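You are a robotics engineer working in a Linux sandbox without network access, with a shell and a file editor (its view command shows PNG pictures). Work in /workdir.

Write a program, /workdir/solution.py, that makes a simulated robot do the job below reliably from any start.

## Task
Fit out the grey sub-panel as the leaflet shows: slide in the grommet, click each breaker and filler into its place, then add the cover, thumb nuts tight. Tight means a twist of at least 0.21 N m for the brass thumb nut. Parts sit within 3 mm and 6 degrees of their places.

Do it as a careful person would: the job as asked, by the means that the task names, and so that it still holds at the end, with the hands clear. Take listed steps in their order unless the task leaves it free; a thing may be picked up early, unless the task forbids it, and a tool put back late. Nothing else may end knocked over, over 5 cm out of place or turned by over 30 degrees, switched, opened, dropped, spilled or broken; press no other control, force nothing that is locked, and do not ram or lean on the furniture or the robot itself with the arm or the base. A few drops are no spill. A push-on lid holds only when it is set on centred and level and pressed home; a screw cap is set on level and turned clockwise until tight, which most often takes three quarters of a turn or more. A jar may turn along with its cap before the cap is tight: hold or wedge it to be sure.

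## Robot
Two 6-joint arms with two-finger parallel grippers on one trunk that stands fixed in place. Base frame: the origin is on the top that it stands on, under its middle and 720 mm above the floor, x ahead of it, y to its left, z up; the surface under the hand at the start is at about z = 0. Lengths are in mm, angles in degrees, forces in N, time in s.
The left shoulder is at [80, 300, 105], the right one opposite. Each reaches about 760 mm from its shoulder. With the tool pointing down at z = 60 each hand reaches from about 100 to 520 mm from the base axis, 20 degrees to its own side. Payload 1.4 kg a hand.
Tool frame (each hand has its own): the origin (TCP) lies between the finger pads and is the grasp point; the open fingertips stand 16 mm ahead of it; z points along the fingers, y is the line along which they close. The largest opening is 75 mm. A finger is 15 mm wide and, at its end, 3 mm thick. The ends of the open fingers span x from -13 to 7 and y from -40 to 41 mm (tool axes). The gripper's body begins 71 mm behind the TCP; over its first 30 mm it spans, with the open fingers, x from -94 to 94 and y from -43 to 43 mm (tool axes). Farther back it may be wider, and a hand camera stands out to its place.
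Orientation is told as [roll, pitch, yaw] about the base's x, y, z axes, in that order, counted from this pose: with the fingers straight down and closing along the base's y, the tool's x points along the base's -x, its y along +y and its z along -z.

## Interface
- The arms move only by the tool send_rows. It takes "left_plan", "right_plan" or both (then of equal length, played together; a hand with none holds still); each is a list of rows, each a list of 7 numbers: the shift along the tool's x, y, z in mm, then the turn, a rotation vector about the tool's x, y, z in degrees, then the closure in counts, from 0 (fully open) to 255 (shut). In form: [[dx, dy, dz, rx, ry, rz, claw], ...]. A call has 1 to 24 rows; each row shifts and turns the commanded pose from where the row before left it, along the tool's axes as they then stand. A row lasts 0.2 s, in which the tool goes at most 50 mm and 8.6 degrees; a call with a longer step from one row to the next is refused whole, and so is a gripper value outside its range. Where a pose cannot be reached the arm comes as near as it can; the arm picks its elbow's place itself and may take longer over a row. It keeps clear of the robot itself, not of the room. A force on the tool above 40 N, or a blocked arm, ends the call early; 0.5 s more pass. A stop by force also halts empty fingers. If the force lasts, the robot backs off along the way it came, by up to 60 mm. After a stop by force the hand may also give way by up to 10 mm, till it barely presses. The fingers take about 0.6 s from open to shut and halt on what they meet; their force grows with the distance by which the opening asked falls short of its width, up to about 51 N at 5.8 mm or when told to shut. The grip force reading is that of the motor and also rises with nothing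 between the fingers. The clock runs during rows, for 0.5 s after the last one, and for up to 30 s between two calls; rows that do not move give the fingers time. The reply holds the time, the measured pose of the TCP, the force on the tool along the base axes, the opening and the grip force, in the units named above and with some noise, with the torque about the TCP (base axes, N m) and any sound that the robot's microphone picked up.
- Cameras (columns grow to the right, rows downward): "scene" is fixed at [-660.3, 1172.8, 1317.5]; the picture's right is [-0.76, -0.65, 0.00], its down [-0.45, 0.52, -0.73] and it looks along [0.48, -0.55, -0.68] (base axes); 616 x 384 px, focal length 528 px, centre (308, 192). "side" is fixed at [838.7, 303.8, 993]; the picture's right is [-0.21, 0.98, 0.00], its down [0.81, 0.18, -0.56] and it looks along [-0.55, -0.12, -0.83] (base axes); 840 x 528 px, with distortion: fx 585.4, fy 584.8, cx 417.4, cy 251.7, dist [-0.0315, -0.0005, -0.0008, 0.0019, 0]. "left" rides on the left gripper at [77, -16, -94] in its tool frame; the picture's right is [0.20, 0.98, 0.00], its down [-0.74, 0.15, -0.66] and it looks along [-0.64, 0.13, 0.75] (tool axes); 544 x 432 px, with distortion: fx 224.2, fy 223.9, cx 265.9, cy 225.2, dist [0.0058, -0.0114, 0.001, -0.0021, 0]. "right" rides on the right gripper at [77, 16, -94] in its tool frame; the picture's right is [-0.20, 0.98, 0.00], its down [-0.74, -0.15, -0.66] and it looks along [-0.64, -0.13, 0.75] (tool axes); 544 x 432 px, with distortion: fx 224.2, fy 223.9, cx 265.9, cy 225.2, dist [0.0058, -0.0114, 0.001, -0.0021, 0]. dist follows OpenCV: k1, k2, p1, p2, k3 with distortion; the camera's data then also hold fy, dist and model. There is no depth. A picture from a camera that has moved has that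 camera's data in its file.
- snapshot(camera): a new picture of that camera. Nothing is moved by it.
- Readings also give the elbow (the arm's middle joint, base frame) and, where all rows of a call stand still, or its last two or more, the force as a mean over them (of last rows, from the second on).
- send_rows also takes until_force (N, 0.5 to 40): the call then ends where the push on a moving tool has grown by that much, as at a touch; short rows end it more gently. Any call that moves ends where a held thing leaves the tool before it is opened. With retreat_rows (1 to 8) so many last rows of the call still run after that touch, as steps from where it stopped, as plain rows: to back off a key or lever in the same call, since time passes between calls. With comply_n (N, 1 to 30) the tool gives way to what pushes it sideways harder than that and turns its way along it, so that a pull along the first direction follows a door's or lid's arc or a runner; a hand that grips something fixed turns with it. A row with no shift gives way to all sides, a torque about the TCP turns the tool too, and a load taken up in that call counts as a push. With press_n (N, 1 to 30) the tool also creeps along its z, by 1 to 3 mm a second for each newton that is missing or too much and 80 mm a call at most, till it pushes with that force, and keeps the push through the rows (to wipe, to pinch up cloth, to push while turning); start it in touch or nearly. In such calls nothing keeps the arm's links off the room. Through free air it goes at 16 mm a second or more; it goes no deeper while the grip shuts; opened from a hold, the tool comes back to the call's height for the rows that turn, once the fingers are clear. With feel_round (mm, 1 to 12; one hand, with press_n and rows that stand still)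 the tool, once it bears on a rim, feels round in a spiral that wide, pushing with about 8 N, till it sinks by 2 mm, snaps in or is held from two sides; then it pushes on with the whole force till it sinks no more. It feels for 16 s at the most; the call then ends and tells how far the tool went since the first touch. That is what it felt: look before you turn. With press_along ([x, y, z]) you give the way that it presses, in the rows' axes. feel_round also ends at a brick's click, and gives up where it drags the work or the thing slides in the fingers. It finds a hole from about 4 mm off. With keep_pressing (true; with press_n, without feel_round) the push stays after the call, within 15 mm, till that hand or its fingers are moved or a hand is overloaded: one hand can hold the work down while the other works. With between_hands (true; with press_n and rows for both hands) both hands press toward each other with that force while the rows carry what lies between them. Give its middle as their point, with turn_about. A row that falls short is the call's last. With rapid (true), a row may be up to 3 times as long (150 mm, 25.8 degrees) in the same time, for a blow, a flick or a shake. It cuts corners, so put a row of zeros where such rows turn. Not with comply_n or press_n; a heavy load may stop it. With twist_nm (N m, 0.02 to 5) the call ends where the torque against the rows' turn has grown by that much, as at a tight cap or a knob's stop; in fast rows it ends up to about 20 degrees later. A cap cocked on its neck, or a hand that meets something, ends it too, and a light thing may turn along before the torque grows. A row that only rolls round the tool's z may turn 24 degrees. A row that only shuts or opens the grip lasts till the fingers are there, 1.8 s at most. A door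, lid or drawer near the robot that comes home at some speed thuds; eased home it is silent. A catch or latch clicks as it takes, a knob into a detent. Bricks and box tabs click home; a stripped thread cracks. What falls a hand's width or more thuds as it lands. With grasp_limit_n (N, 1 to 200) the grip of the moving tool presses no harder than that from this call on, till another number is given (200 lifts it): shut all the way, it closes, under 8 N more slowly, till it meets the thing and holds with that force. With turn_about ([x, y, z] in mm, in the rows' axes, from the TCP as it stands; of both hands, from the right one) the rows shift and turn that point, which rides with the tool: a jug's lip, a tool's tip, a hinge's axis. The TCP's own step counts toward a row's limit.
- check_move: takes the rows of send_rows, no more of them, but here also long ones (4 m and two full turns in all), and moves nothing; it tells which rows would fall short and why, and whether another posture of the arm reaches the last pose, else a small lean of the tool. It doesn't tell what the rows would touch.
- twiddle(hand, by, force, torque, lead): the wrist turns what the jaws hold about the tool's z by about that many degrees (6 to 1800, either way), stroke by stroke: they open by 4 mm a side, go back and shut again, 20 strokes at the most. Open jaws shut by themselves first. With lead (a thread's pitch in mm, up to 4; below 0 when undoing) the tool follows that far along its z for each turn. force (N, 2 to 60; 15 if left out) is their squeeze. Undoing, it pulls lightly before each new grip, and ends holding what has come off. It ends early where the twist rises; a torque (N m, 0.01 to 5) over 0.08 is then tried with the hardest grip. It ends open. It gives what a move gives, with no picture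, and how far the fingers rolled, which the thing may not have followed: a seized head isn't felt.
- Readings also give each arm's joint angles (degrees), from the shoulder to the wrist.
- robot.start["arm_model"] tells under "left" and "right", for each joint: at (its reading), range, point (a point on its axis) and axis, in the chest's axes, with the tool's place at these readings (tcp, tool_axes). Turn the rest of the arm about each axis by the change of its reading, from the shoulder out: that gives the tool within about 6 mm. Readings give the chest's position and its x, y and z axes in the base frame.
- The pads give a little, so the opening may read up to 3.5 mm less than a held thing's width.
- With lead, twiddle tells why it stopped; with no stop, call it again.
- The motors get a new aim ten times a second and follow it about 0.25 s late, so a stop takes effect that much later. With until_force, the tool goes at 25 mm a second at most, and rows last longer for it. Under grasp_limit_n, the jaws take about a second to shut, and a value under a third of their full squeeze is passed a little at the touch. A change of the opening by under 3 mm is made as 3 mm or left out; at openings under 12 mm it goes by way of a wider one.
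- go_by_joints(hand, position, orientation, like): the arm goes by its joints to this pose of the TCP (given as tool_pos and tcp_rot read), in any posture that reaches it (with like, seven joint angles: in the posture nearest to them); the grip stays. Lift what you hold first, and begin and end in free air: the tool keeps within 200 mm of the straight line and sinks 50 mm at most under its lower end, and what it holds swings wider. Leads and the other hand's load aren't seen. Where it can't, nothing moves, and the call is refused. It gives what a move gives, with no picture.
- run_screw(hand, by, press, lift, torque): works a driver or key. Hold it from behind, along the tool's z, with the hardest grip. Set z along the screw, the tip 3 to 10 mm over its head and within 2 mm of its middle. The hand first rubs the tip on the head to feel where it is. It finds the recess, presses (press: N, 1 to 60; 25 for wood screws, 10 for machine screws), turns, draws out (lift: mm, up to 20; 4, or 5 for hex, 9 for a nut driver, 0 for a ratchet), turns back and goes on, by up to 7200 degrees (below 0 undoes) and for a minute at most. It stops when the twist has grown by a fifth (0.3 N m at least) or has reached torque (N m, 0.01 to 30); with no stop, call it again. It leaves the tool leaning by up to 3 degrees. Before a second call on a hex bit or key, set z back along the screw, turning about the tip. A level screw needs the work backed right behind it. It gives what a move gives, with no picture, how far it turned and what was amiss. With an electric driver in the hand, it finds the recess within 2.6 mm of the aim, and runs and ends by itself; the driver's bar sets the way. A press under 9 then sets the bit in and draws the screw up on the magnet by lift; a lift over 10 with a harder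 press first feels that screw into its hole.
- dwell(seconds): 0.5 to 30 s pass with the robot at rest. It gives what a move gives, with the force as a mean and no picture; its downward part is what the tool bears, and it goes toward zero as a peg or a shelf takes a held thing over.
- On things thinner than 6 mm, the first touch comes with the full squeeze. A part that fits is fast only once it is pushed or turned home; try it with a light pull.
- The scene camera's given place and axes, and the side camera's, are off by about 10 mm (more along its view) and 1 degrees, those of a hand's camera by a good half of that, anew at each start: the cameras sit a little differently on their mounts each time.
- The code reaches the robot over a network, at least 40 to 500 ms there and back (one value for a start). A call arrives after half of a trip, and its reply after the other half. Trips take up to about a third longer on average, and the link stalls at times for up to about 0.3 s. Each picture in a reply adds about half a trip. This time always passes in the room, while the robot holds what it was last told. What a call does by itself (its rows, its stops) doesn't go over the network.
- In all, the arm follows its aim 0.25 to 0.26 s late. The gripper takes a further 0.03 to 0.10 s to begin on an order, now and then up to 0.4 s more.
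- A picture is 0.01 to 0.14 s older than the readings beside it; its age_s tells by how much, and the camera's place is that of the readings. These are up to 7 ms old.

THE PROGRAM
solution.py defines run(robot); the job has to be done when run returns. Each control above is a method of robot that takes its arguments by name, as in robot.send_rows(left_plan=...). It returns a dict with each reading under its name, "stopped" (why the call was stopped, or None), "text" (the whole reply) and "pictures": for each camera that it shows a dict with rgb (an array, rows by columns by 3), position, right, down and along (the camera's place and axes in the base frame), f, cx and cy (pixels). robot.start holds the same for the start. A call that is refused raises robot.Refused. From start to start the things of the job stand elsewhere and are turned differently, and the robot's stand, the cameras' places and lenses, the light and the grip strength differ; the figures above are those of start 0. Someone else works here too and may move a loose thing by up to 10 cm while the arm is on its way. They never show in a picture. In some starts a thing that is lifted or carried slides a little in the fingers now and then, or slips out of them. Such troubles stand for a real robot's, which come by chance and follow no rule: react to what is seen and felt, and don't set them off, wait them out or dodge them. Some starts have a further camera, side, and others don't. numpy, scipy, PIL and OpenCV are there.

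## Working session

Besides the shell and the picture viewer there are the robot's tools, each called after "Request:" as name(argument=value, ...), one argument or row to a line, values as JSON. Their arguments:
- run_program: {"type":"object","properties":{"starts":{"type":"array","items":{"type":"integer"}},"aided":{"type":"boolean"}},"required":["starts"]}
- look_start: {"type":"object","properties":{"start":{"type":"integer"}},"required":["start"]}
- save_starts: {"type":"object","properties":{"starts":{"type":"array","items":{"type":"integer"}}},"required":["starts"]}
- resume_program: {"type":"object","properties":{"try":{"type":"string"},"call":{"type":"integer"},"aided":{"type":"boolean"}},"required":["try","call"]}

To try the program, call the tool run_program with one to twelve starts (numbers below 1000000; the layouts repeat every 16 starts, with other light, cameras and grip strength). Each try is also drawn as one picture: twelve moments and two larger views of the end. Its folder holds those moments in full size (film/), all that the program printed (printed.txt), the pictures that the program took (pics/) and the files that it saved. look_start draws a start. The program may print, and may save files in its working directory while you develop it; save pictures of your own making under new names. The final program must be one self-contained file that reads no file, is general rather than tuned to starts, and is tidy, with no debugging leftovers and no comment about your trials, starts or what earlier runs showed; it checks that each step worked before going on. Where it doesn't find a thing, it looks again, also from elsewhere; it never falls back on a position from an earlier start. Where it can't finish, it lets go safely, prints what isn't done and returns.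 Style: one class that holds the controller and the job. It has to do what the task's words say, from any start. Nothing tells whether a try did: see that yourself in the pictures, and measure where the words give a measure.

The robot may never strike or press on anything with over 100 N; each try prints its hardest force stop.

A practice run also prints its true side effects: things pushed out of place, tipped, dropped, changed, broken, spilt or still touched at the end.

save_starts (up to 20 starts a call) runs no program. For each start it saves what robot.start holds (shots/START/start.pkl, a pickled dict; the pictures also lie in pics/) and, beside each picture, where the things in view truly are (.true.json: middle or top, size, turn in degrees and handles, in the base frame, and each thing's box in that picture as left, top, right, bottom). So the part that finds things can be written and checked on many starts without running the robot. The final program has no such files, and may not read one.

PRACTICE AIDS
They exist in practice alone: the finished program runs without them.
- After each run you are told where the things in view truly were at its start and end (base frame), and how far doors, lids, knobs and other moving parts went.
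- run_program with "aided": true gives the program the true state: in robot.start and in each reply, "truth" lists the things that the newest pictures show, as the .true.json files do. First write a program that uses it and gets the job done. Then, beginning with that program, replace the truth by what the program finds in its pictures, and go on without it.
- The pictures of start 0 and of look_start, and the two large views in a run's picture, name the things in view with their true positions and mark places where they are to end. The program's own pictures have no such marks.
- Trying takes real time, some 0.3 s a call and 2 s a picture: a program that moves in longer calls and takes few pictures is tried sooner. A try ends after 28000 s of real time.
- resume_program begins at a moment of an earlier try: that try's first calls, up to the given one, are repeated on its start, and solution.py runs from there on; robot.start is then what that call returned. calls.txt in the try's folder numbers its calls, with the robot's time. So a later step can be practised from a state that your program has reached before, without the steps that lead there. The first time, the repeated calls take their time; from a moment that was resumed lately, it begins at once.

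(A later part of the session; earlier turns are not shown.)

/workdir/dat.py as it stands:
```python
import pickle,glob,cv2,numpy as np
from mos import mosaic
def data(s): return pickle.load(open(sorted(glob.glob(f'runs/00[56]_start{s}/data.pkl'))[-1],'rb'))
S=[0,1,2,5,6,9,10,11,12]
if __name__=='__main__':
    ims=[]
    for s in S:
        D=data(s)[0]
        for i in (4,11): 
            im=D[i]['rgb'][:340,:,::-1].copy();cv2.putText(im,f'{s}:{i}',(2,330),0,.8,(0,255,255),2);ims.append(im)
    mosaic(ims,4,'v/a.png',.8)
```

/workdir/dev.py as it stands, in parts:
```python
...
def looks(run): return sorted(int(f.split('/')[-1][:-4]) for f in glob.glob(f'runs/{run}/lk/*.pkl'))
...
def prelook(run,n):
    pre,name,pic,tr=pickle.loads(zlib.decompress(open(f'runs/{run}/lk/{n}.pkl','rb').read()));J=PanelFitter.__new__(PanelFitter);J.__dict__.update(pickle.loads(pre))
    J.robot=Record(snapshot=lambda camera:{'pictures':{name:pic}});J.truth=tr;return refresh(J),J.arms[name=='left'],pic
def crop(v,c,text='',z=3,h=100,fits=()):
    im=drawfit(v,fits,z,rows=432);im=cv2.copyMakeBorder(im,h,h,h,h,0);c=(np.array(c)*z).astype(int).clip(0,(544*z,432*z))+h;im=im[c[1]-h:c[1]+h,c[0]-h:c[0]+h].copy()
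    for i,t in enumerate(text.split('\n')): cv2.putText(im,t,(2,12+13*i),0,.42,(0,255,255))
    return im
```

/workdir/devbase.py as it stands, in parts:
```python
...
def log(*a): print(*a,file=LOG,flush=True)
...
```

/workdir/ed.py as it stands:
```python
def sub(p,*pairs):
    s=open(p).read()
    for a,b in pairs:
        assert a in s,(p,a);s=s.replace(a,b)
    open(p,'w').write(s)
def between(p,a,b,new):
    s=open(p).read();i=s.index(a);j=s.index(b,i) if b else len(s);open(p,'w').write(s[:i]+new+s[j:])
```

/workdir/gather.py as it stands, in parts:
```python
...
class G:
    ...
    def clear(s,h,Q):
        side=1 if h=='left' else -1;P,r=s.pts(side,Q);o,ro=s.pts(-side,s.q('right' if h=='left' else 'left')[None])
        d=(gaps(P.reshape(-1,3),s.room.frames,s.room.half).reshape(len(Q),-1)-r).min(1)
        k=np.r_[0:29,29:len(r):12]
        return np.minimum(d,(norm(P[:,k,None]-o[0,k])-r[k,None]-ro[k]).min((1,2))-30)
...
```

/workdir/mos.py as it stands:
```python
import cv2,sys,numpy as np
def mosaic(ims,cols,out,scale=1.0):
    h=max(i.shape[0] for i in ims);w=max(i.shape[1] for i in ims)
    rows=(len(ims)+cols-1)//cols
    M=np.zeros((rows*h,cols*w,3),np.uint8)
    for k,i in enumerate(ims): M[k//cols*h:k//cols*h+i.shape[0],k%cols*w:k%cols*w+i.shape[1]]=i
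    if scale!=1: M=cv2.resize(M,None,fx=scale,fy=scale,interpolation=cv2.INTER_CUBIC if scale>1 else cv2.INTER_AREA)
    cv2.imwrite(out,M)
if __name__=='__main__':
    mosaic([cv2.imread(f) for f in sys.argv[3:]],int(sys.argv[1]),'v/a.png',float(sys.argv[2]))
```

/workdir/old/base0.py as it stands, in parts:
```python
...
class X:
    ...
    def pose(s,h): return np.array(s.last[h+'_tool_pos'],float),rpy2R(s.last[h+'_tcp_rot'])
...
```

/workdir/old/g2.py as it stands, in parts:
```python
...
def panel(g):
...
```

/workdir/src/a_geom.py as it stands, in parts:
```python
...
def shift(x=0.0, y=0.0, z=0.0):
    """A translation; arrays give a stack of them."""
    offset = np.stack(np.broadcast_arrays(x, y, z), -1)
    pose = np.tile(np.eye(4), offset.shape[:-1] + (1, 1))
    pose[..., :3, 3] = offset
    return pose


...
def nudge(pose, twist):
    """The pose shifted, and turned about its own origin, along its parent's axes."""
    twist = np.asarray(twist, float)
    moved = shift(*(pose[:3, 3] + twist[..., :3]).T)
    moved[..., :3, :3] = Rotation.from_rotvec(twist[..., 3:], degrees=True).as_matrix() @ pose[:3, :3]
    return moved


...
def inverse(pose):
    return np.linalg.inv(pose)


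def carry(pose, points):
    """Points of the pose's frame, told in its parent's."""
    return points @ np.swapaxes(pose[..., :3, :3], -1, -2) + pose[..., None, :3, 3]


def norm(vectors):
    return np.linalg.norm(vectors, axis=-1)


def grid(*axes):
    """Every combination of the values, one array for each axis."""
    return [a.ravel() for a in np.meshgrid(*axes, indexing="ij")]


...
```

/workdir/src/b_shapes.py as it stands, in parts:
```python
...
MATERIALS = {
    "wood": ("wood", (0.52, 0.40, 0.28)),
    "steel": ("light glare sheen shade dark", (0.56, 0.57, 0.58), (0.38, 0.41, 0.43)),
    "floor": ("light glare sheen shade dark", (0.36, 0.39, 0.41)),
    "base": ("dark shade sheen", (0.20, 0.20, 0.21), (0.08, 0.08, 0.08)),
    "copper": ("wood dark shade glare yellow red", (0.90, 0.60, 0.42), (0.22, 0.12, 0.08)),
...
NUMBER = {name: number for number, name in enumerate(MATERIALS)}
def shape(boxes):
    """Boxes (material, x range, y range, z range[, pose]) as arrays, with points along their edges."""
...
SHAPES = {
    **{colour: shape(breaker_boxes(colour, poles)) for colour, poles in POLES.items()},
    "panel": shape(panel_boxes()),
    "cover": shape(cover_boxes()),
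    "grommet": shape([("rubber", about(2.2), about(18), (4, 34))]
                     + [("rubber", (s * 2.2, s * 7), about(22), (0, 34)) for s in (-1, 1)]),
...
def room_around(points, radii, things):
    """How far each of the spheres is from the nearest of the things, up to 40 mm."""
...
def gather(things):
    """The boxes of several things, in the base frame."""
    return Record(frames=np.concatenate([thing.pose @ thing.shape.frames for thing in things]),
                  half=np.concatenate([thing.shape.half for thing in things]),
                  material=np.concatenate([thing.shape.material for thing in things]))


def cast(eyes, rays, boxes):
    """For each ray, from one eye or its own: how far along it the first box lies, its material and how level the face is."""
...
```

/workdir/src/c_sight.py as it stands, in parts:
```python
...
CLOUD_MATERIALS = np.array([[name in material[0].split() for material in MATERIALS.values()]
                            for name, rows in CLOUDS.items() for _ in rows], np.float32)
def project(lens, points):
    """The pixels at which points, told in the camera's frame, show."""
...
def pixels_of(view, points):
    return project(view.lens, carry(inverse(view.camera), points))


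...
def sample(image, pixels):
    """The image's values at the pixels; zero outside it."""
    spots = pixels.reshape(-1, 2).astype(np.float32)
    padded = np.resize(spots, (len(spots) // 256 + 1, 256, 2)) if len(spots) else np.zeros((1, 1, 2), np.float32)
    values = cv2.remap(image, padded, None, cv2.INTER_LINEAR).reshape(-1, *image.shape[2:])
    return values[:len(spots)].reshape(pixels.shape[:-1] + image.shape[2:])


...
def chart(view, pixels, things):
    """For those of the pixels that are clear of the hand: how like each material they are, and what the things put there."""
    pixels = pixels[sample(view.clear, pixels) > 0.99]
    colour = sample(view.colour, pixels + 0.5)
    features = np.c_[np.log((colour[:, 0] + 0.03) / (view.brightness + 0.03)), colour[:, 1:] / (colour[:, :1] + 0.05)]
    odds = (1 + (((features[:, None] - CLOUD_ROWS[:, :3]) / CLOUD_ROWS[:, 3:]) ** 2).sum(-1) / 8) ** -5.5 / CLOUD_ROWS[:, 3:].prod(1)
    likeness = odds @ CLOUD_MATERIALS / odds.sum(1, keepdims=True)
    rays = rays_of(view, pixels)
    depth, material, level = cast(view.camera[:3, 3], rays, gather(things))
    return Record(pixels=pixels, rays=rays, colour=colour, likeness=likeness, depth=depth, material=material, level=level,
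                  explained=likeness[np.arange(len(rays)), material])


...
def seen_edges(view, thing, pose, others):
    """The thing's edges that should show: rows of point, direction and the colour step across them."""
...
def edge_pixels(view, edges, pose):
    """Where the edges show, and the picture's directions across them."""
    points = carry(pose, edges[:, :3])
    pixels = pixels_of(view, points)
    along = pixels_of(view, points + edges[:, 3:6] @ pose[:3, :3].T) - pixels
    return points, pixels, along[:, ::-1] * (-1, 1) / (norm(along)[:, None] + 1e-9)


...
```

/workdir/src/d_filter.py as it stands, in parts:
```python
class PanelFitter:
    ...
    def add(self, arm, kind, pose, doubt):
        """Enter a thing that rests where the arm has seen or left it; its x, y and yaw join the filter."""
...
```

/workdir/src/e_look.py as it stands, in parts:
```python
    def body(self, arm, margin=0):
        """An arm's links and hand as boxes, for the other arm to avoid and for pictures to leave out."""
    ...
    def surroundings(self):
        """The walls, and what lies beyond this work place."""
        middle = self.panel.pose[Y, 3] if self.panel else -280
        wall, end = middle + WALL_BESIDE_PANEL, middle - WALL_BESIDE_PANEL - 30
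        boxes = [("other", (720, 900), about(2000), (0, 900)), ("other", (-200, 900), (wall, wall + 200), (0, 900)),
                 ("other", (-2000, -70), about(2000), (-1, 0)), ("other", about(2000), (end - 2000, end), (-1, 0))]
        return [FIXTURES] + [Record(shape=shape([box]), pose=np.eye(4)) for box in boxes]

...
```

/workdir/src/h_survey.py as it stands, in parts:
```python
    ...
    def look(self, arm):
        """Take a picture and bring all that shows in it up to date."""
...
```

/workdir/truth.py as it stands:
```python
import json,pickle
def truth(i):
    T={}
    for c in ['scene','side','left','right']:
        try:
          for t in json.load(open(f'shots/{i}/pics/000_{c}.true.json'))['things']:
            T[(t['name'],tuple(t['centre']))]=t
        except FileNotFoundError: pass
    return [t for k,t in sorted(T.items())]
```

View /workdir/v/a.png

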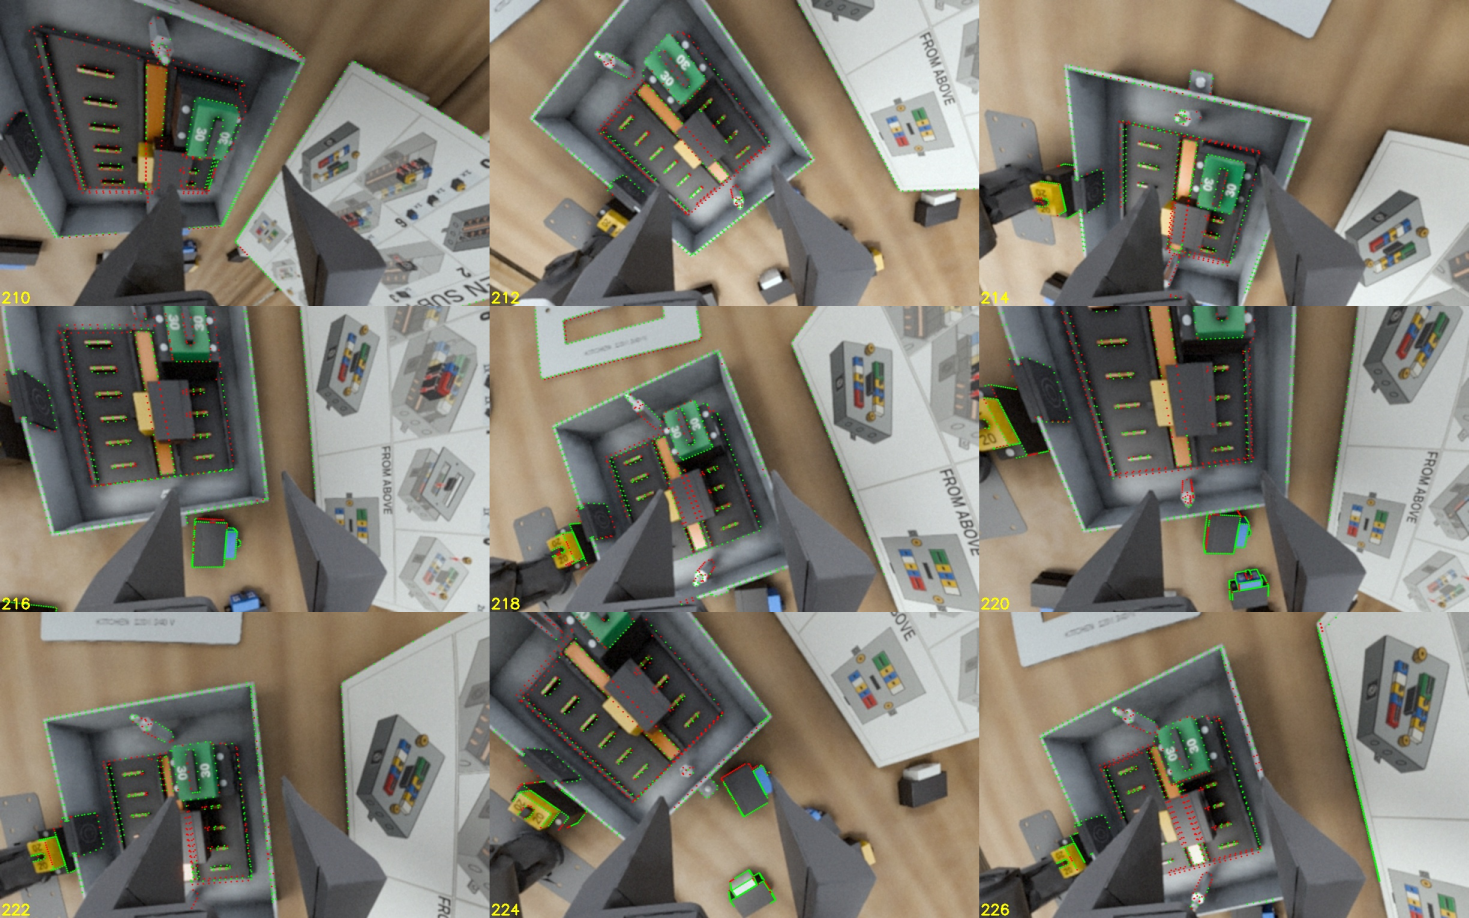

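```bash
cd /workdir; cat > src/c_stray.py <<'E'


# A thing that has fallen may lie anyhow, on anything. It is sought in many pictures at once.
SIDES = Rotation.random(400, random_state=0).as_matrix()[:, Z]
BEARINGS = 8


def skin(form):
    """Points on a shape's faces and edges, and how much area or length each stands for as seen from each side."""
    faces = []
    for frame, half, material in zip(form.frames, form.half, form.material):
        for axis, sign in itertools.product((X, Y, Z), (-1, 1)):
            counts = np.where(np.arange(3) == axis, 1, np.ceil(9 * half / form.radius))
            spots = np.transpose(grid(*((2 * np.arange(count) + 1) / count - 1 for count in counts))) + sign * np.eye(3)[axis]
            outward = sign * frame[:3, axis] * 4 * half.prod() / half[axis] / len(spots)
            faces += [(*point, *outward, material) for point in carry(frame, spots * half)]
    faces, edges = np.array(faces), form.edges[::len(form.edges) // 150 * 2 + 1]
    points = np.r_[faces[:, :3], edges[:, :3]]
    shows = np.array([cast(points + 500 * side, np.tile(-side, (len(points), 1)), form)[0] > 499.5 for side in SIDES])
    areas = (SIDES @ faces[:, 3:6].T).clip(0) * shows[:, :len(faces)]
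    lengths = norm(np.cross(SIDES[:, None], edges[:, 3:])) * shows[:, len(faces):]
    outside = areas.any(0)
    return Record(faces=faces[outside, :3], materials=faces[outside, 6].astype(int), edges=edges,
                  areas=areas[:, outside] / areas.sum(1).mean(), lengths=lengths / lengths.sum(1).mean())


def bearing_of(normals):
    return np.round(np.arctan2(normals[..., Y], normals[..., X]) / np.pi * BEARINGS).astype(int) % BEARINGS


def fresh_edges(view, things):
    """For each bearing, where the picture has an edge that none of the things accounts for; blurred and sharp."""
    colour = cv2.GaussianBlur(view.colour, (0, 0), 0.8)
    slopes = np.array(np.gradient(colour, axis=(1, 0))) / (colour[..., :1] + 0.15)
    angles = np.arange(BEARINGS) * np.pi / BEARINGS
    across = norm(np.tensordot(np.c_[np.cos(angles), np.sin(angles)].astype(np.float32), slopes, 1))
    edges = np.tanh((across - 2 * np.roll(across, BEARINGS // 2, 0)).clip(0) / 0.03) * view.clear
    for thing in things:
        if thing.shape.edges.size:
            _, pixels, normals = edge_pixels(view, seen_edges(view, thing, thing.pose, things), thing.pose)
            for pixel, normal, bearing in zip(pixels, normals, bearing_of(normals)):
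                ends = pixel + np.outer((-3, 3), normal[::-1] * (1, -1))
                for near in (-1, 0, 1):
                    cv2.line(edges[(bearing + near) % BEARINGS], *map(tuple, ends.round().astype(int).tolist()), 0, 4)
    return [np.array([(cv2.GaussianBlur(layer, (0, 0), blur) - cv2.GaussianBlur(layer, (0, 0), 4 * blur + 4)) * (1 + blur / 2)
                      for layer in edges]) for blur in (3, 1)]


def clues(views, sceneries):
    """For each view, maps of what speaks for a further thing: fresh edges, and for each material how much better its
    colours suit a pixel than do those that the scenery there is seen to have elsewhere."""
    height, width = views[0].clear.shape
    pixels = np.transpose(grid(np.arange(1, width, 3.0), np.arange(1, height, 3.0)))
    charts = [chart(view, pixels, scenery) for view, scenery in zip(views, sceneries)]
    classes = [2 * patch.material + (patch.level > 0.5) for patch in charts]
    usual = np.repeat(CLOUD_MATERIALS.T, 2, 0) * 10
    for patch, members in zip(charts, classes):
        np.add.at(usual, members, patch.clouds)
    usual /= usual.sum(1, keepdims=True)
    maps = []
    for view, scenery, patch, members in zip(views, sceneries, charts, classes):
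        cells = tuple((patch.pixels // 3).astype(int).T[::-1])
        depth, gain = np.zeros((height // 3 + 1, width // 3 + 1)), np.zeros((height // 3 + 1, width // 3 + 1, len(MATERIALS)))
        depth[cells] = np.minimum(patch.depth, view.camera[Z, 3] / -np.minimum(patch.rays[:, Z], -0.01))
        odds = (patch.clouds @ (CLOUD_MATERIALS / CLOUD_MATERIALS.sum(0)) + 0.02) / ((patch.clouds * usual[members]).sum(1) + 0.02)[:, None]
        gain[cells] = np.log(odds) * (patch.material != NUMBER["other"])[:, None]
        maps.append(Record(view=view, depth=depth, gain=gain, edges=fresh_edges(view, scenery)))
    return maps


def spot_in(clue, local):
    """The rows and columns at which points, told in the camera's frame, show, and whether they do."""
    height, width = clue.view.clear.shape
    pixels = project(clue.view.lens, local) + 0.5
    column, row = pixels[..., X].clip(0, width - 1).astype(int), pixels[..., Y].clip(0, height - 1).astype(int)
    return row, column, (local[..., Z] > 40) & (local[..., Z] < clue.depth[row // 3, column // 3] + 3)


def likelihood(maps, surface, poses, sharp):
    """For each pose: the gain in colour, the edges met and the share of the shape that shows, summed over the views."""
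    totals = np.zeros((3, len(poses)))
    for clue in maps:
        local = np.float32(inverse(clue.view.camera) @ poses)
        side = (np.einsum("nij,ni->nj", local[:, :3, :3], local[:, :3, 3]) @ SIDES.T).argmin(1)
        row, column, shows = spot_in(clue, carry(local, np.float32(surface.faces)))
        weights = shows * surface.areas[side]
        totals[0] += (clue.gain[row // 3, column // 3, surface.materials] * weights).sum(1)
        totals[2] += weights.sum(1)
        points = carry(local, np.float32(surface.edges[:, :3]))
        along = np.float32(surface.edges[:, 3:]) @ np.swapaxes(local[:, :3, :3], 1, 2)
        along = along[..., :2] * points[..., Z:] - points[..., :2] * along[..., Z:]
        row, column, shows = spot_in(clue, points)
        totals[1] += (clue.edges[sharp][bearing_of(along[..., ::-1] * (-1, 1)), row, column] * shows * surface.lengths[side]).sum(1)
    return totals


def stray_pose(maps, kind, near, random):
    """The pose, near a point, at which a thing best explains what is odd in the views; and how well it does."""
    form = SHAPES[kind]
    surface, telling = skin(form), NUMBER.get(kind, form.material[0])
    cells = np.transpose(grid(*(np.arange(-270, 271, 6.0) + near[:2, None]), np.arange(5, 110, 6.0)))
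    votes = 0
    for clue in maps:
        row, column, shows = spot_in(clue, carry(inverse(clue.view.camera), cells))
        votes += clue.gain[row // 3, column // 3, telling] * shows
    seeds = cells[random.choice(len(cells), 12000, p=(weights := votes.clip(1e-3) ** 4) / weights.sum())]
    poses = shift(*seeds.T)
    poses[:, :3, :3] = Rotation.random(len(poses), random_state=random).as_matrix()
    poses = poses @ shift(*-random.choice(surface.faces[surface.materials == telling], len(poses)).T * 0.8 - 0.2 * form.middle[:, None] + form.middle[:, None])
    centre = shift(*-form.middle)
    merit = lambda poses, sharp: np.concatenate([(1, 2, 0) @ likelihood(maps, surface, part @ centre, sharp) for part in np.array_split(poses, len(poses) // 500 + 1)])
    scores = merit(poses, 0)
    scale = np.r_[np.full(3, form.radius**0.5 / 6), np.full(3, 15 / form.radius**0.5)]
    for keep, step, sharp in ((200, 5, 0), (100, 4, 0), (60, 3, 0), (40, 3, 0), (30, 2, 0), (20, 2, 0), (12, 1.5, 1), (8, 1, 1), (4, 1, 1), (2, 0.7, 1), (1, 0.4, 1)):
        poses = poses[np.argsort(-scores)[:keep]]
        twists = random.normal(size=(2400 // keep if keep > 10 else 200, 6)) * scale * step
        twists[0] = 0
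        trials = np.array([nudge(pose, twists) for pose in poses])
        scores = merit(trials.reshape(-1, 4, 4), sharp).reshape(keep, -1)
        poses, scores = trials[np.arange(keep), scores.argmax(1)], scores.max(1)
    return poses[0] @ centre, likelihood(maps, surface, poses[:1] @ centre, 1)[:, 0]
E
python3 - <<'E'
from ed import *
sub('src/c_sight.py','''    likeness = odds @ CLOUD_MATERIALS / odds.sum(1, keepdims=True)
''','''    clouds = odds / odds.sum(1, keepdims=True)
    likeness = clouds @ CLOUD_MATERIALS
''')
sub('src/c_sight.py','''    return Record(pixels=pixels, rays=rays, colour=colour, likeness=likeness, depth=depth, material=material, level=level,
                  explained=likeness[np.arange(len(rays)), material])''','''    return Record(pixels=pixels, rays=rays, colour=colour, clouds=clouds, likeness=likeness, depth=depth, material=material,
                  level=level, explained=likeness[np.arange(len(rays)), material])''')
E
cat ed.py; cat > t48.py <<'E'
from dev import *
from mos import mosaic
def scene(run,a,count):
    vs=[];truth={}
    for n in [n for n in looks(run) if n>a][:count]:
        J,arm,pic=prelook(run,n);J.discover=lambda v:None;v=J.look(arm);v.n=n;v.others=[J.body(o) for o in J.arms if o is not arm];vs.append(v)
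        for t in J.truth or []: truth[(t['name'],*np.round(np.array(t['centre'][:2])/10))]=t
    known=[t for t in J.things if t.sightings>1 and not t.misses]
    return J,vs,[known+v.others+J.surroundings() for v in vs],list(truth.values())
def show(vs,kind,T,k=6):
    out=[]
    for v in vs:
        c=pixels_of(v,carry(T,SHAPES[kind].middle[None]))[0]
        if not sample(v.clear,c[None])[0]>.5: continue
        e=SHAPES[kind].edges[::2];p=carry(T,e[:,:3]);e=p[cast(v.camera[:3,3],p-v.camera[:3,3],gather([Record(shape=SHAPES[kind],pose=T)]))[0]>.996]
        out.append(crop(v,c,str(v.n),2 if kind!='cover' else 1,110,[(pixels_of(v,e),np.ones(len(e)))]))
    return (out+[np.zeros((220,220,3),np.uint8)]*k)[:k]
if __name__=='__main__':
    ims=[]
    for run,a,kind in(('025_start9',208,'yellow'),('016_start10',217,'yellow'),('025_start12',1622,'blue'),('025_start4',797,'yellow')):
        J,vs,sc,tr=scene(run,a,8);t=time.time();maps=clues(vs,sc);t1=time.time()
        T,s=stray_pose(maps,kind,J.lost_at,J.random);print(run,J.lost_at,carry(T,SHAPES[kind].middle[None])[0],s,'%.1f %.1f'%(t1-t,time.time()-t1),[(x['centre'],x['tilt']) for x in tr if kind in x['name']])
        ims+=show(vs,kind,T)
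    mosaic(ims,6,'v/a.png',1)
E
export OMP_NUM_THREADS=1 OPENBLAS_NUM_THREADS=1; python3 t48.py
```

```text
def sub(p,*pairs):
    s=open(p).read()
    for a,b in pairs:
        assert a in s,(p,a);s=s.replace(a,b)
    open(p,'w').write(s)
def between(p,a,b,new):
    s=open(p).read();i=s.index(a);j=s.index(b,i) if b else len(s);open(p,'w').write(s[:i]+new+s[j:])Traceback (most recent call last):
  File "<stdin>", line 2, in <module>
  File "/workdir/ed.py", line 3, in sub
    for a,b in pairs:
        ^^^
ValueError: too many values to unpack (expected 2)
Traceback (most recent call last):
  File "/workdir/t48.py", line 21, in <module>
    J,vs,sc,tr=scene(run,a,8);t=time.time();maps=clues(vs,sc);t1=time.time()
                                                 ~~~~~^^^^^^^
  File "<string>", line 711, in clues
AttributeError: 'types.SimpleNamespace' object has no attribute 'clouds'
```

```bash
cd /workdir; python3 - <<'E'
from ed import *
sub('src/c_sight.py',('''    likeness = odds @ CLOUD_MATERIALS / odds.sum(1, keepdims=True)
''','''    clouds = odds / odds.sum(1, keepdims=True)
    likeness = clouds @ CLOUD_MATERIALS
'''),('''    return Record(pixels=pixels, rays=rays, colour=colour, likeness=likeness, depth=depth, material=material, level=level,
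                  explained=likeness[np.arange(len(rays)), material])''','''    return Record(pixels=pixels, rays=rays, colour=colour, clouds=clouds, likeness=likeness, depth=depth, material=material,
                  level=level, explained=likeness[np.arange(len(rays)), material])'''))
E
export OMP_NUM_THREADS=1 OPENBLAS_NUM_THREADS=1; python3 t48.py
```

```text
025_start9 [ 324.16 -259.84  123.52] [ 285.29 -283.34   33.38] [1.13 3.57 8.51] 2.0 3.5 [([388.0, -634.0, 12.0], 90), ([143.0, -279.0, 31.0], 0), ([302.0, -276.0, 34.0], 91)]
016_start10 [343.6  341.08 123.81] [255.6  353.84  33.97] [-0.24  4.51  8.87] 2.0 3.5 [([353.0, -38.0, 12.0], 90), ([252.0, 358.0, 34.0], 90), ([468.0, -47.0, 12.0], 90)]
025_start12 [ 253.11 -403.75   95.07] [ 350.64 -438.52   28.87] [7.29 2.65 5.53] 1.6 3.2 [([340.0, -173.0, 45.0], 1), ([238.0, -59.0, 35.0], 0), ([361.0, -433.0, 29.0], 154)]
025_start4 [ 227.06 -360.03   12.3 ] [ 251.32 -162.65   42.63] [0.67 1.33 1.99] 1.8 3.1 [([340.0, -98.0, 45.0], 1), ([245.0, -158.0, 43.0], 22), ([340.0, -47.0, 45.0], 0)]
```

View /workdir/v/a.png

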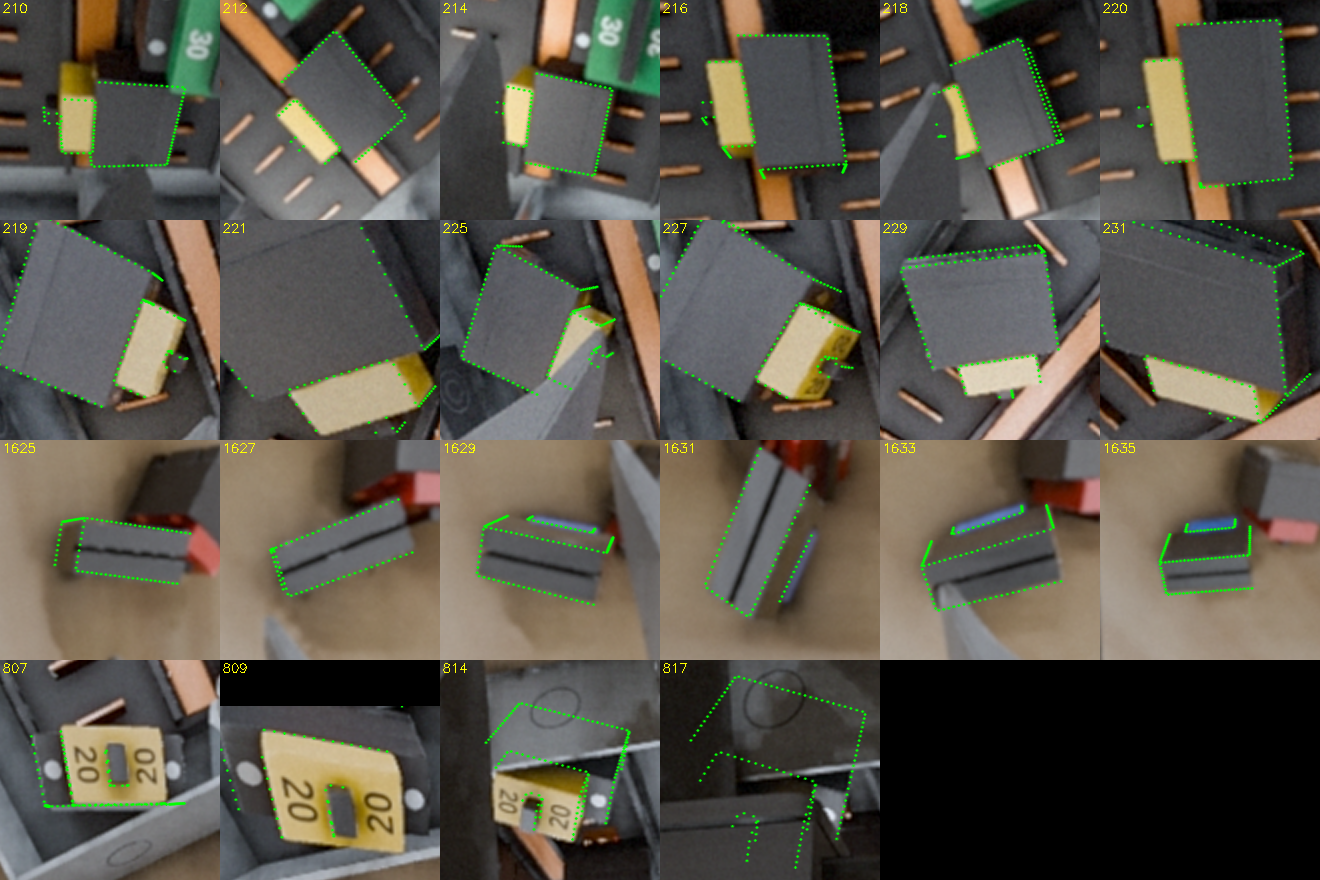

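```bash
cd /workdir; cp -r src old/src_ctx6; cat > t49.py <<'E'
from t48 import *
for run,a in(('025_start9',208),('016_start10',217),('025_start12',1622),('025_start0',30),('025_start7',813)):
    J,vs,sc,tr=scene(run,a,8);maps=clues(vs,sc);near=J.lost_at if J.lost_at is not None else J.panel.pose[:3,3]
    for kind in('yellow','white','red','grommet','nut','cover'):
        T,s=stray_pose(maps,kind,near,J.random);print(run,kind,carry(T,SHAPES[kind].middle[None])[0].round(),s,(s[:2]/s[2]))
E
export OMP_NUM_THREADS=1 OPENBLAS_NUM_THREADS=1; python3 t49.py; grep -h PLACED runs/025_start*/log.txt | sed 's/.*PLACED //; s/array//; s/[(),]//g' | tr -d "[]'" | awk '{printf "%s %s %.1f %.1f %s\n",$1,$2,sqrt($3^2+$4^2+$5^2),sqrt($6^2+$7^2+$8^2),$10}' | sort -k2,2n | head -12
```

```text
025_start9 yellow [ 285. -283.   33.] [1.13 3.57 8.51] [0.13 0.42]
025_start9 white [ 495. -238.   52.] [1.56 1.42 4.92] [0.32 0.29]
025_start9 red [ 514. -248.   39.] [1.39 1.5  5.12] [0.27 0.29]
025_start9 grommet [ 175. -264.   38.] [4.07 3.48 9.25] [0.44 0.38]
025_start9 nut [ 270. -276.   36.] [5.6  3.34 4.58] [1.22 0.73]
025_start9 cover [ 610. -156.  -13.] [-0.07  0.47  0.21] [-0.34  2.29]
016_start10 yellow [256. 354.  34.] [-0.24  4.51  8.87] [-0.03  0.51]
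016_start10 white [555. 424.  41.] [1.93 1.15 5.5 ] [0.35 0.21]
016_start10 red [558. 435.  39.] [0.97 1.32 4.4 ] [0.22 0.3 ]
016_start10 grommet [547. 427.  32.] [2.81 3.37 7.26] [0.39 0.46]
016_start10 nut [270. 348.  41.] [6.8  2.03 7.12] [0.96 0.29]
016_start10 cover [557. 316. -91.] [-0.05  0.49  0.18] [-0.27  2.65]
025_start12 yellow [ 242. -140.   45.] [0.44 0.87 0.68] [0.64 1.28]
025_start12 white [ 349. -438.   33.] [6.4  2.81 5.54] [1.16 0.51]
025_start12 red [ 363. -454.  -21.] [3.4  0.47 3.53] [0.96 0.13]
025_start12 grommet [ 355. -445.   27.] [10.07  2.63  8.33] [1.21 0.32]
025_start12 nut [ 327. -225.   54.] [3.56 0.64 5.98] [0.59 0.11]
025_start12 cover [  54. -650.  -23.] [0.51 0.06 0.67] [0.76 0.09]
025_start0 yellow [529.  41.  35.] [3.25 1.58 6.81] [0.48 0.23]
025_start0 white [536.  20.  16.] [4.94 2.14 6.7 ] [0.74 0.32]
025_start0 red [530.  36.  23.] [2.79 1.31 5.42] [0.51 0.24]
025_start0 grommet [525.  14.  14.] [4.01 3.38 7.58] [0.53 0.45]
025_start0 nut [524. 399.   6.] [8.92 0.72 4.54] [1.97 0.16]
025_start0 cover [535.  40.  19.] [6.08 0.6  4.88] [1.24 0.12]
025_start7 yellow [372. 119.  41.] [0.1  0.95 1.19] [0.08 0.79]
025_start7 white [536. -49.  22.] [2.04 0.57 1.19] [1.72 0.48]
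025_start7 red [377. 122.  57.] [0.08 0.52 1.02] [0.08 0.51]
025_start7 grommet [ 189. -261.   25.] [4.69 1.7  3.87] [1.21 0.44]
025_start7 nut [370. 137.  31.] [0.92 1.19 1.59] [0.58 0.75]
025_start7 cover [ 524. -191.   83.] [-0.06  0.68  0.79] [-0.07  0.86]
grommet 0.49 0.6 1.6 0.98
grommet 0.57 1.1 1.0 0.99
green 0.58 0.2 0.6 0.92
nut 0.62 0.3 0.4 0.97
nut 0.62 1.5 1.5 0.92
nut 0.69 0.6 1.6 0.95
white 0.69 0.8 0.6 0.92
grommet 0.72 0.6 2.0 0.98
grommet 0.72 1.1 0.9 0.98
nut 0.72 0.9 1.2 0.91
grommet 0.73 0.7 0.9 0.99
nut 0.73 0.6 1.5 0.93
```

```bash
cd /workdir; python3 - <<'E'
from ed import *
between('src/c_stray.py','def fresh_edges',None,'''def fresh_edges(view, things, plain):
    """For each bearing, where the plain part of the picture has an edge that no thing accounts for; blurred and sharp."""
    colour = cv2.GaussianBlur(view.colour, (0, 0), 0.8)
    slopes = np.array(np.gradient(colour, axis=(1, 0))) / (colour[..., :1] + 0.15)
    angles = np.arange(BEARINGS) * np.pi / BEARINGS
    across = norm(np.tensordot(np.c_[np.cos(angles), np.sin(angles)].astype(np.float32), slopes, 1))
    edges = np.tanh((across - 2 * np.roll(across, BEARINGS // 2, 0)).clip(0) / 0.03) * plain
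    for thing in things:
        _, pixels, normals = edge_pixels(view, seen_edges(view, thing, thing.pose, things), thing.pose)
        for pixel, normal, bearing in zip(pixels, normals, bearing_of(normals)):
            ends = (pixel + np.outer((-3, 3), normal[::-1] * (1, -1))).round().astype(int).tolist()
            for near in (-1, 0, 1):
                cv2.line(edges[(bearing + near) % BEARINGS], *map(tuple, ends), 0, 4)
    return [np.array([cv2.GaussianBlur(layer, (0, 0), blur) - cv2.GaussianBlur(layer, (0, 0), 4 * blur + 4) for layer in edges])
            * (1 + blur / 2) for blur in (3, 1)]


def find_clues(views, things):
    """For each view, maps of what speaks for a further thing: fresh edges, and for each material how much better its
    colours suit a pixel than those that the scenery there is seen to have. The leaflet's print tells nothing."""
    height, width = views[0].clear.shape
    pixels = np.transpose(grid(np.arange(1, width, 3.0), np.arange(1, height, 3.0)))
    patches = [chart(view, pixels, things + view.others) for view in views]
    usual = np.repeat(CLOUD_MATERIALS.T[:, None] * 10, 2, 1)
    for patch in patches:
        np.add.at(usual, (patch.material, np.int8(patch.level > 0.5)), patch.clouds)
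    usual /= usual.sum(-1, keepdims=True)
    for view, patch in zip(views, patches):
        plain = ~np.isin(patch.material, (NUMBER["other"], NUMBER["paper"]))
        depth = np.minimum(patch.depth, view.camera[Z, 3] / np.maximum(-patch.rays[:, Z], 0.01))
        expected = (patch.clouds * usual[patch.material, np.int8(patch.level > 0.5)]).sum(1, keepdims=True)
        gain = np.log((patch.likeness / CLOUD_MATERIALS.sum(0) + 0.02) / (expected + 0.02)) * plain[:, None]
        maps = np.zeros((height // 3 + 1, width // 3 + 1, 2 + len(MATERIALS)), np.float32)
        maps[tuple((patch.pixels // 3).astype(int).T[::-1])] = np.c_[depth, plain, gain]
        plain = cv2.erode(np.kron(maps[..., 1], np.ones((3, 3), np.float32))[:height, :width], np.ones((5, 5)))
        yield Record(view=view, depth=maps[..., 0], gain=maps[..., 2:], edges=fresh_edges(view, things, plain))


def spot_in(clue, local):
    """The rows and columns at which points, told in the camera's frame, would show, and whether nothing hides them."""
    height, width = clue.view.clear.shape
    pixels = project(clue.view.lens, local) + 0.5
    column, row = pixels[..., X].clip(0, width - 1).astype(int), pixels[..., Y].clip(0, height - 1).astype(int)
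    return row, column, (local[..., Z] > 40) & (local[..., Z] < clue.depth[row // 3, column // 3] + 3)


def weigh(clues, surface, poses, sharp):
    """For each pose, summed over the views: the gain in colour, the share of the edges met, and the share that shows."""
    totals = np.zeros((3, len(poses)))
    for clue in clues:
        local = np.float32(inverse(clue.view.camera) @ poses)
        side = (np.einsum("nij,ni->nj", local[:, :3, :3], local[:, :3, 3]) @ SIDES.T).argmin(1)
        row, column, shows = spot_in(clue, carry(local, surface.faces))
        areas = shows * surface.areas[side]
        colour = clue.gain[row // 3, column // 3, surface.materials]
        points, along = carry(local, surface.edges[:, :3]), surface.edges[:, 3:] @ np.swapaxes(local[:, :3, :3], 1, 2)
        along = along[..., :2] * points[..., Z:] - points[..., :2] * along[..., Z:]
        row, column, shows = spot_in(clue, points)
        met = clue.edges[sharp][bearing_of(along[..., ::-1] * (-1, 1)), row, column]
        totals += (colour * areas).sum(1), (met * shows * surface.lengths[side]).sum(1), areas.sum(1)
    return totals


def stray_trials(clues, surface, material, near, random):
    """Random poses near a point, each with a bit of the material where the views agree on its colour."""
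    cells = np.transpose(grid(*(near[:2, None] + np.arange(-300, 301, 6.0)), np.arange(5, 110, 6.0)))
    votes = np.zeros(len(cells))
    for clue in clues:
        row, column, shows = spot_in(clue, carry(inverse(clue.view.camera), cells))
        votes += clue.gain[row // 3, column // 3, material] * shows
    odds = votes.clip(1e-3) ** 3
    poses = shift(*random.choice(cells, 16000, p=odds / odds.sum()).T)
    poses[:, :3, :3] = Rotation.random(len(poses), random_state=random).as_matrix()
    return poses @ shift(*-random.choice(surface.faces[surface.materials == material], len(poses)).T)


def stray_pose(clues, kind, near, things, random):
    """The pose in which a thing, lying among the others near a point, best explains the clues; and their weights there."""
    form, surface = SHAPES[kind], skin(SHAPES[kind])
    scale = np.repeat((form.radius**0.5 / 6, 15 / form.radius**0.5), 3)
    trials = stray_trials(clues, surface, NUMBER.get(kind, form.material[0]), near, random)[:, None]
    for keep, step in ((200, 5), (100, 4), (60, 3), (40, 3), (30, 2), (20, 2), (12, 1.5), (8, 1), (4, 1), (2, 0.7), (1, 0.4), (1, 0)):
        parts = np.array_split(trials.reshape(-1, 4, 4), 1 + trials.size // 8000)
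        scores = np.concatenate([(1, 2, 0) @ weigh(clues, surface, part, step < 1.5) for part in parts]).reshape(len(trials), -1)
        best = np.argsort(-scores.max(1))[:4 * keep]
        poses, scores = trials[best, scores[best].argmax(1)], scores[best].max(1)
        points = carry(poses @ shift(*-form.middle), form.hull)
        gap = np.minimum(room_around(points, 0, things), points[..., Z]).min(1)
        best = np.argsort((np.abs(gap) - 3 - 2 * step).clip(0) - scores)[:keep]
        twists = random.normal(size=(min(2400 // keep, 200), 6)) * scale * step
        trials = np.array([nudge(pose, np.r_[[np.zeros(6)], twists]) for pose in poses[best]])
    colour, edges, showing = weigh(clues, surface, trials[0, :1], True)[:, 0]
    return Record(pose=trials[0, 0] @ shift(*-form.middle), colour=colour, edges=edges, showing=showing, gap=gap[best[0]])
''')
sub('src/c_stray.py',('''    """Points on a shape's faces and edges, and how much area or length each stands for as seen from each side."""''','''    """Points on a shape's faces and edges, from its middle, and what share of them each stands for as seen from each side."""'''),
('''    return Record(faces=faces[outside, :3], materials=faces[outside, 6].astype(int), edges=edges,
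''','''    return Record(faces=np.float32(faces[outside, :3] - form.middle), materials=faces[outside, 6].astype(int),
                  edges=np.float32(edges - np.pad(form.middle, (0, 3))),
'''))
sub('t48.py',('v.others=[J.body(o) for o in J.arms if o is not arm];','v.others=[J.body(o) for o in J.arms if o is not arm]+J.surroundings();'),('[known+v.others+J.surroundings() for v in vs]','known'),('maps=clues(vs,sc)','maps=list(find_clues(vs,sc))'),
("T,s=stray_pose(maps,kind,J.lost_at,J.random);","r=stray_pose(maps,kind,J.lost_at,sc,J.random);T=r.pose;s=np.array([r.colour,r.edges,r.showing,r.gap]);"))
sub('t49.py',('maps=clues(vs,sc)','maps=list(find_clues(vs,sc))'),("T,s=stray_pose(maps,kind,near,J.random);","r=stray_pose(maps,kind,near,sc,J.random);T=r.pose;s=np.array([r.colour,r.edges,r.showing,r.gap]);"))
E
export OMP_NUM_THREADS=1 OPENBLAS_NUM_THREADS=1; python3 t49.py > o1.txt & python3 t48.py; wait; cat o1.txt
```

```text
025_start9 [ 324.16 -259.84  123.52] [ 286.09 -283.12   32.6 ] [ 0.61  3.74  8.55 -0.21] 2.0 4.2 [([388.0, -634.0, 12.0], 90), ([143.0, -279.0, 31.0], 0), ([302.0, -276.0, 34.0], 91)]
016_start10 [343.6  341.08 123.81] [255.49 353.76  33.65] [-0.85  4.45  8.89  0.23] 2.3 4.2 [([353.0, -38.0, 12.0], 90), ([252.0, 358.0, 34.0], 90), ([468.0, -47.0, 12.0], 90)]
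025_start12 [ 253.11 -403.75   95.07] [ 352.32 -438.27   26.79] [ 7.12  2.46  5.42 -2.89] 1.8 3.7 [([340.0, -173.0, 45.0], 1), ([238.0, -59.0, 35.0], 0), ([361.0, -433.0, 29.0], 154)]
025_start4 [ 227.06 -360.03   12.3 ] [ 251.75 -162.41   42.95] [ 0.69  1.33  2.02 -0.2 ] 1.7 3.8 [([340.0, -98.0, 45.0], 1), ([245.0, -158.0, 43.0], 22), ([340.0, -47.0, 45.0], 0)]
025_start9 yellow [ 286. -283.   33.] [ 0.61  3.74  8.55 -0.21] [0.07 0.44]
025_start9 white [ 535. -151.   31.] [ 0.67  0.63  1.87 -1.12] [0.36 0.34]
025_start9 red [ 288. -284.   49.] [-2.25  1.73  5.71  0.64] [-0.39  0.3 ]
025_start9 grommet [ 176. -264.   40.] [ 4.24  3.25  8.97 -0.49] [0.47 0.36]
025_start9 nut [ 270. -276.   37.] [5.44 3.37 4.57 4.03] [1.19 0.74]
025_start9 cover [ 554. -255.   89.] [ 0.31  0.02  0.7  -3.62] [0.44 0.03]
016_start10 yellow [255. 354.  34.] [-0.85  4.45  8.89  0.23] [-0.1  0.5]
016_start10 white [536. 523.  58.] [ 0.24  0.1   1.61 -1.22] [0.15 0.06]
016_start10 red [256. 308.  20.] [ -2.04   0.78   6.03 -14.76] [-0.34  0.13]
016_start10 grommet [190. 336.  37.] [ 3.09  0.76  2.99 -1.47] [1.03 0.25]
016_start10 nut [273. 345.  31.] [ 8.93  0.49 10.55  2.28] [0.85 0.05]
016_start10 cover [568. 419. 124.] [-0.02  0.2   3.97 -4.92] [-0.    0.05]
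025_start12 yellow [ 243. -147.   54.] [0.19 0.89 0.6  1.26] [0.32 1.49]
025_start12 white [ 350. -437.   30.] [ 6.53  2.57  5.39 -2.08] [1.21 0.48]
025_start12 red [ 242. -126.   47.] [-0.23  0.56  0.47 -2.54] [-0.5   1.19]
025_start12 grommet [ 357. -445.   19.] [10.41  2.26  8.35  1.95] [1.25 0.27]
025_start12 nut [ 341. -200.   29.] [ 3.62  0.12  4.95 -0.22] [0.73 0.03]
025_start12 cover [  97. -665.  161.] [0.43 0.03 0.6  3.37] [0.72 0.04]
025_start0 yellow [532.  41.  30.] [3.07 1.63 6.93 0.17] [0.44 0.24]
025_start0 white [530.  21.  24.] [ 4.73  1.55  6.87 -3.15] [0.69 0.22]
025_start0 red [524.  39.  32.] [ 2.33  1.44  5.37 -3.56] [0.43 0.27]
025_start0 grommet [ 532. -182.    8.] [ 8.05  1.91  5.88 -2.04] [1.37 0.33]
025_start0 nut [521. 398.   8.] [ 8.82  0.53  4.43 -5.98] [1.99 0.12]
025_start0 cover [621.  22.  18.] [ 5.58  0.92  5.42 -2.2 ] [1.03 0.17]
025_start7 yellow [366. 104.  47.] [-0.14  1.    1.47  3.2 ] [-0.09  0.68]
025_start7 white [549. -56.  29.] [ 2.1   0.6   1.18 -2.15] [1.77 0.51]
025_start7 red [446. -71.  82.] [0.83 0.13 2.17 2.71] [0.38 0.06]
025_start7 grommet [ 193. -266.   21.] [4.35 1.84 4.01 2.84] [1.09 0.46]
025_start7 nut [370. 134.  32.] [ 0.72  1.22  1.52 -1.28] [0.47 0.8 ]
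025_start7 cover [662.  42.  51.] [ 0.29  0.09  0.2  -2.99] [1.44 0.46]
```

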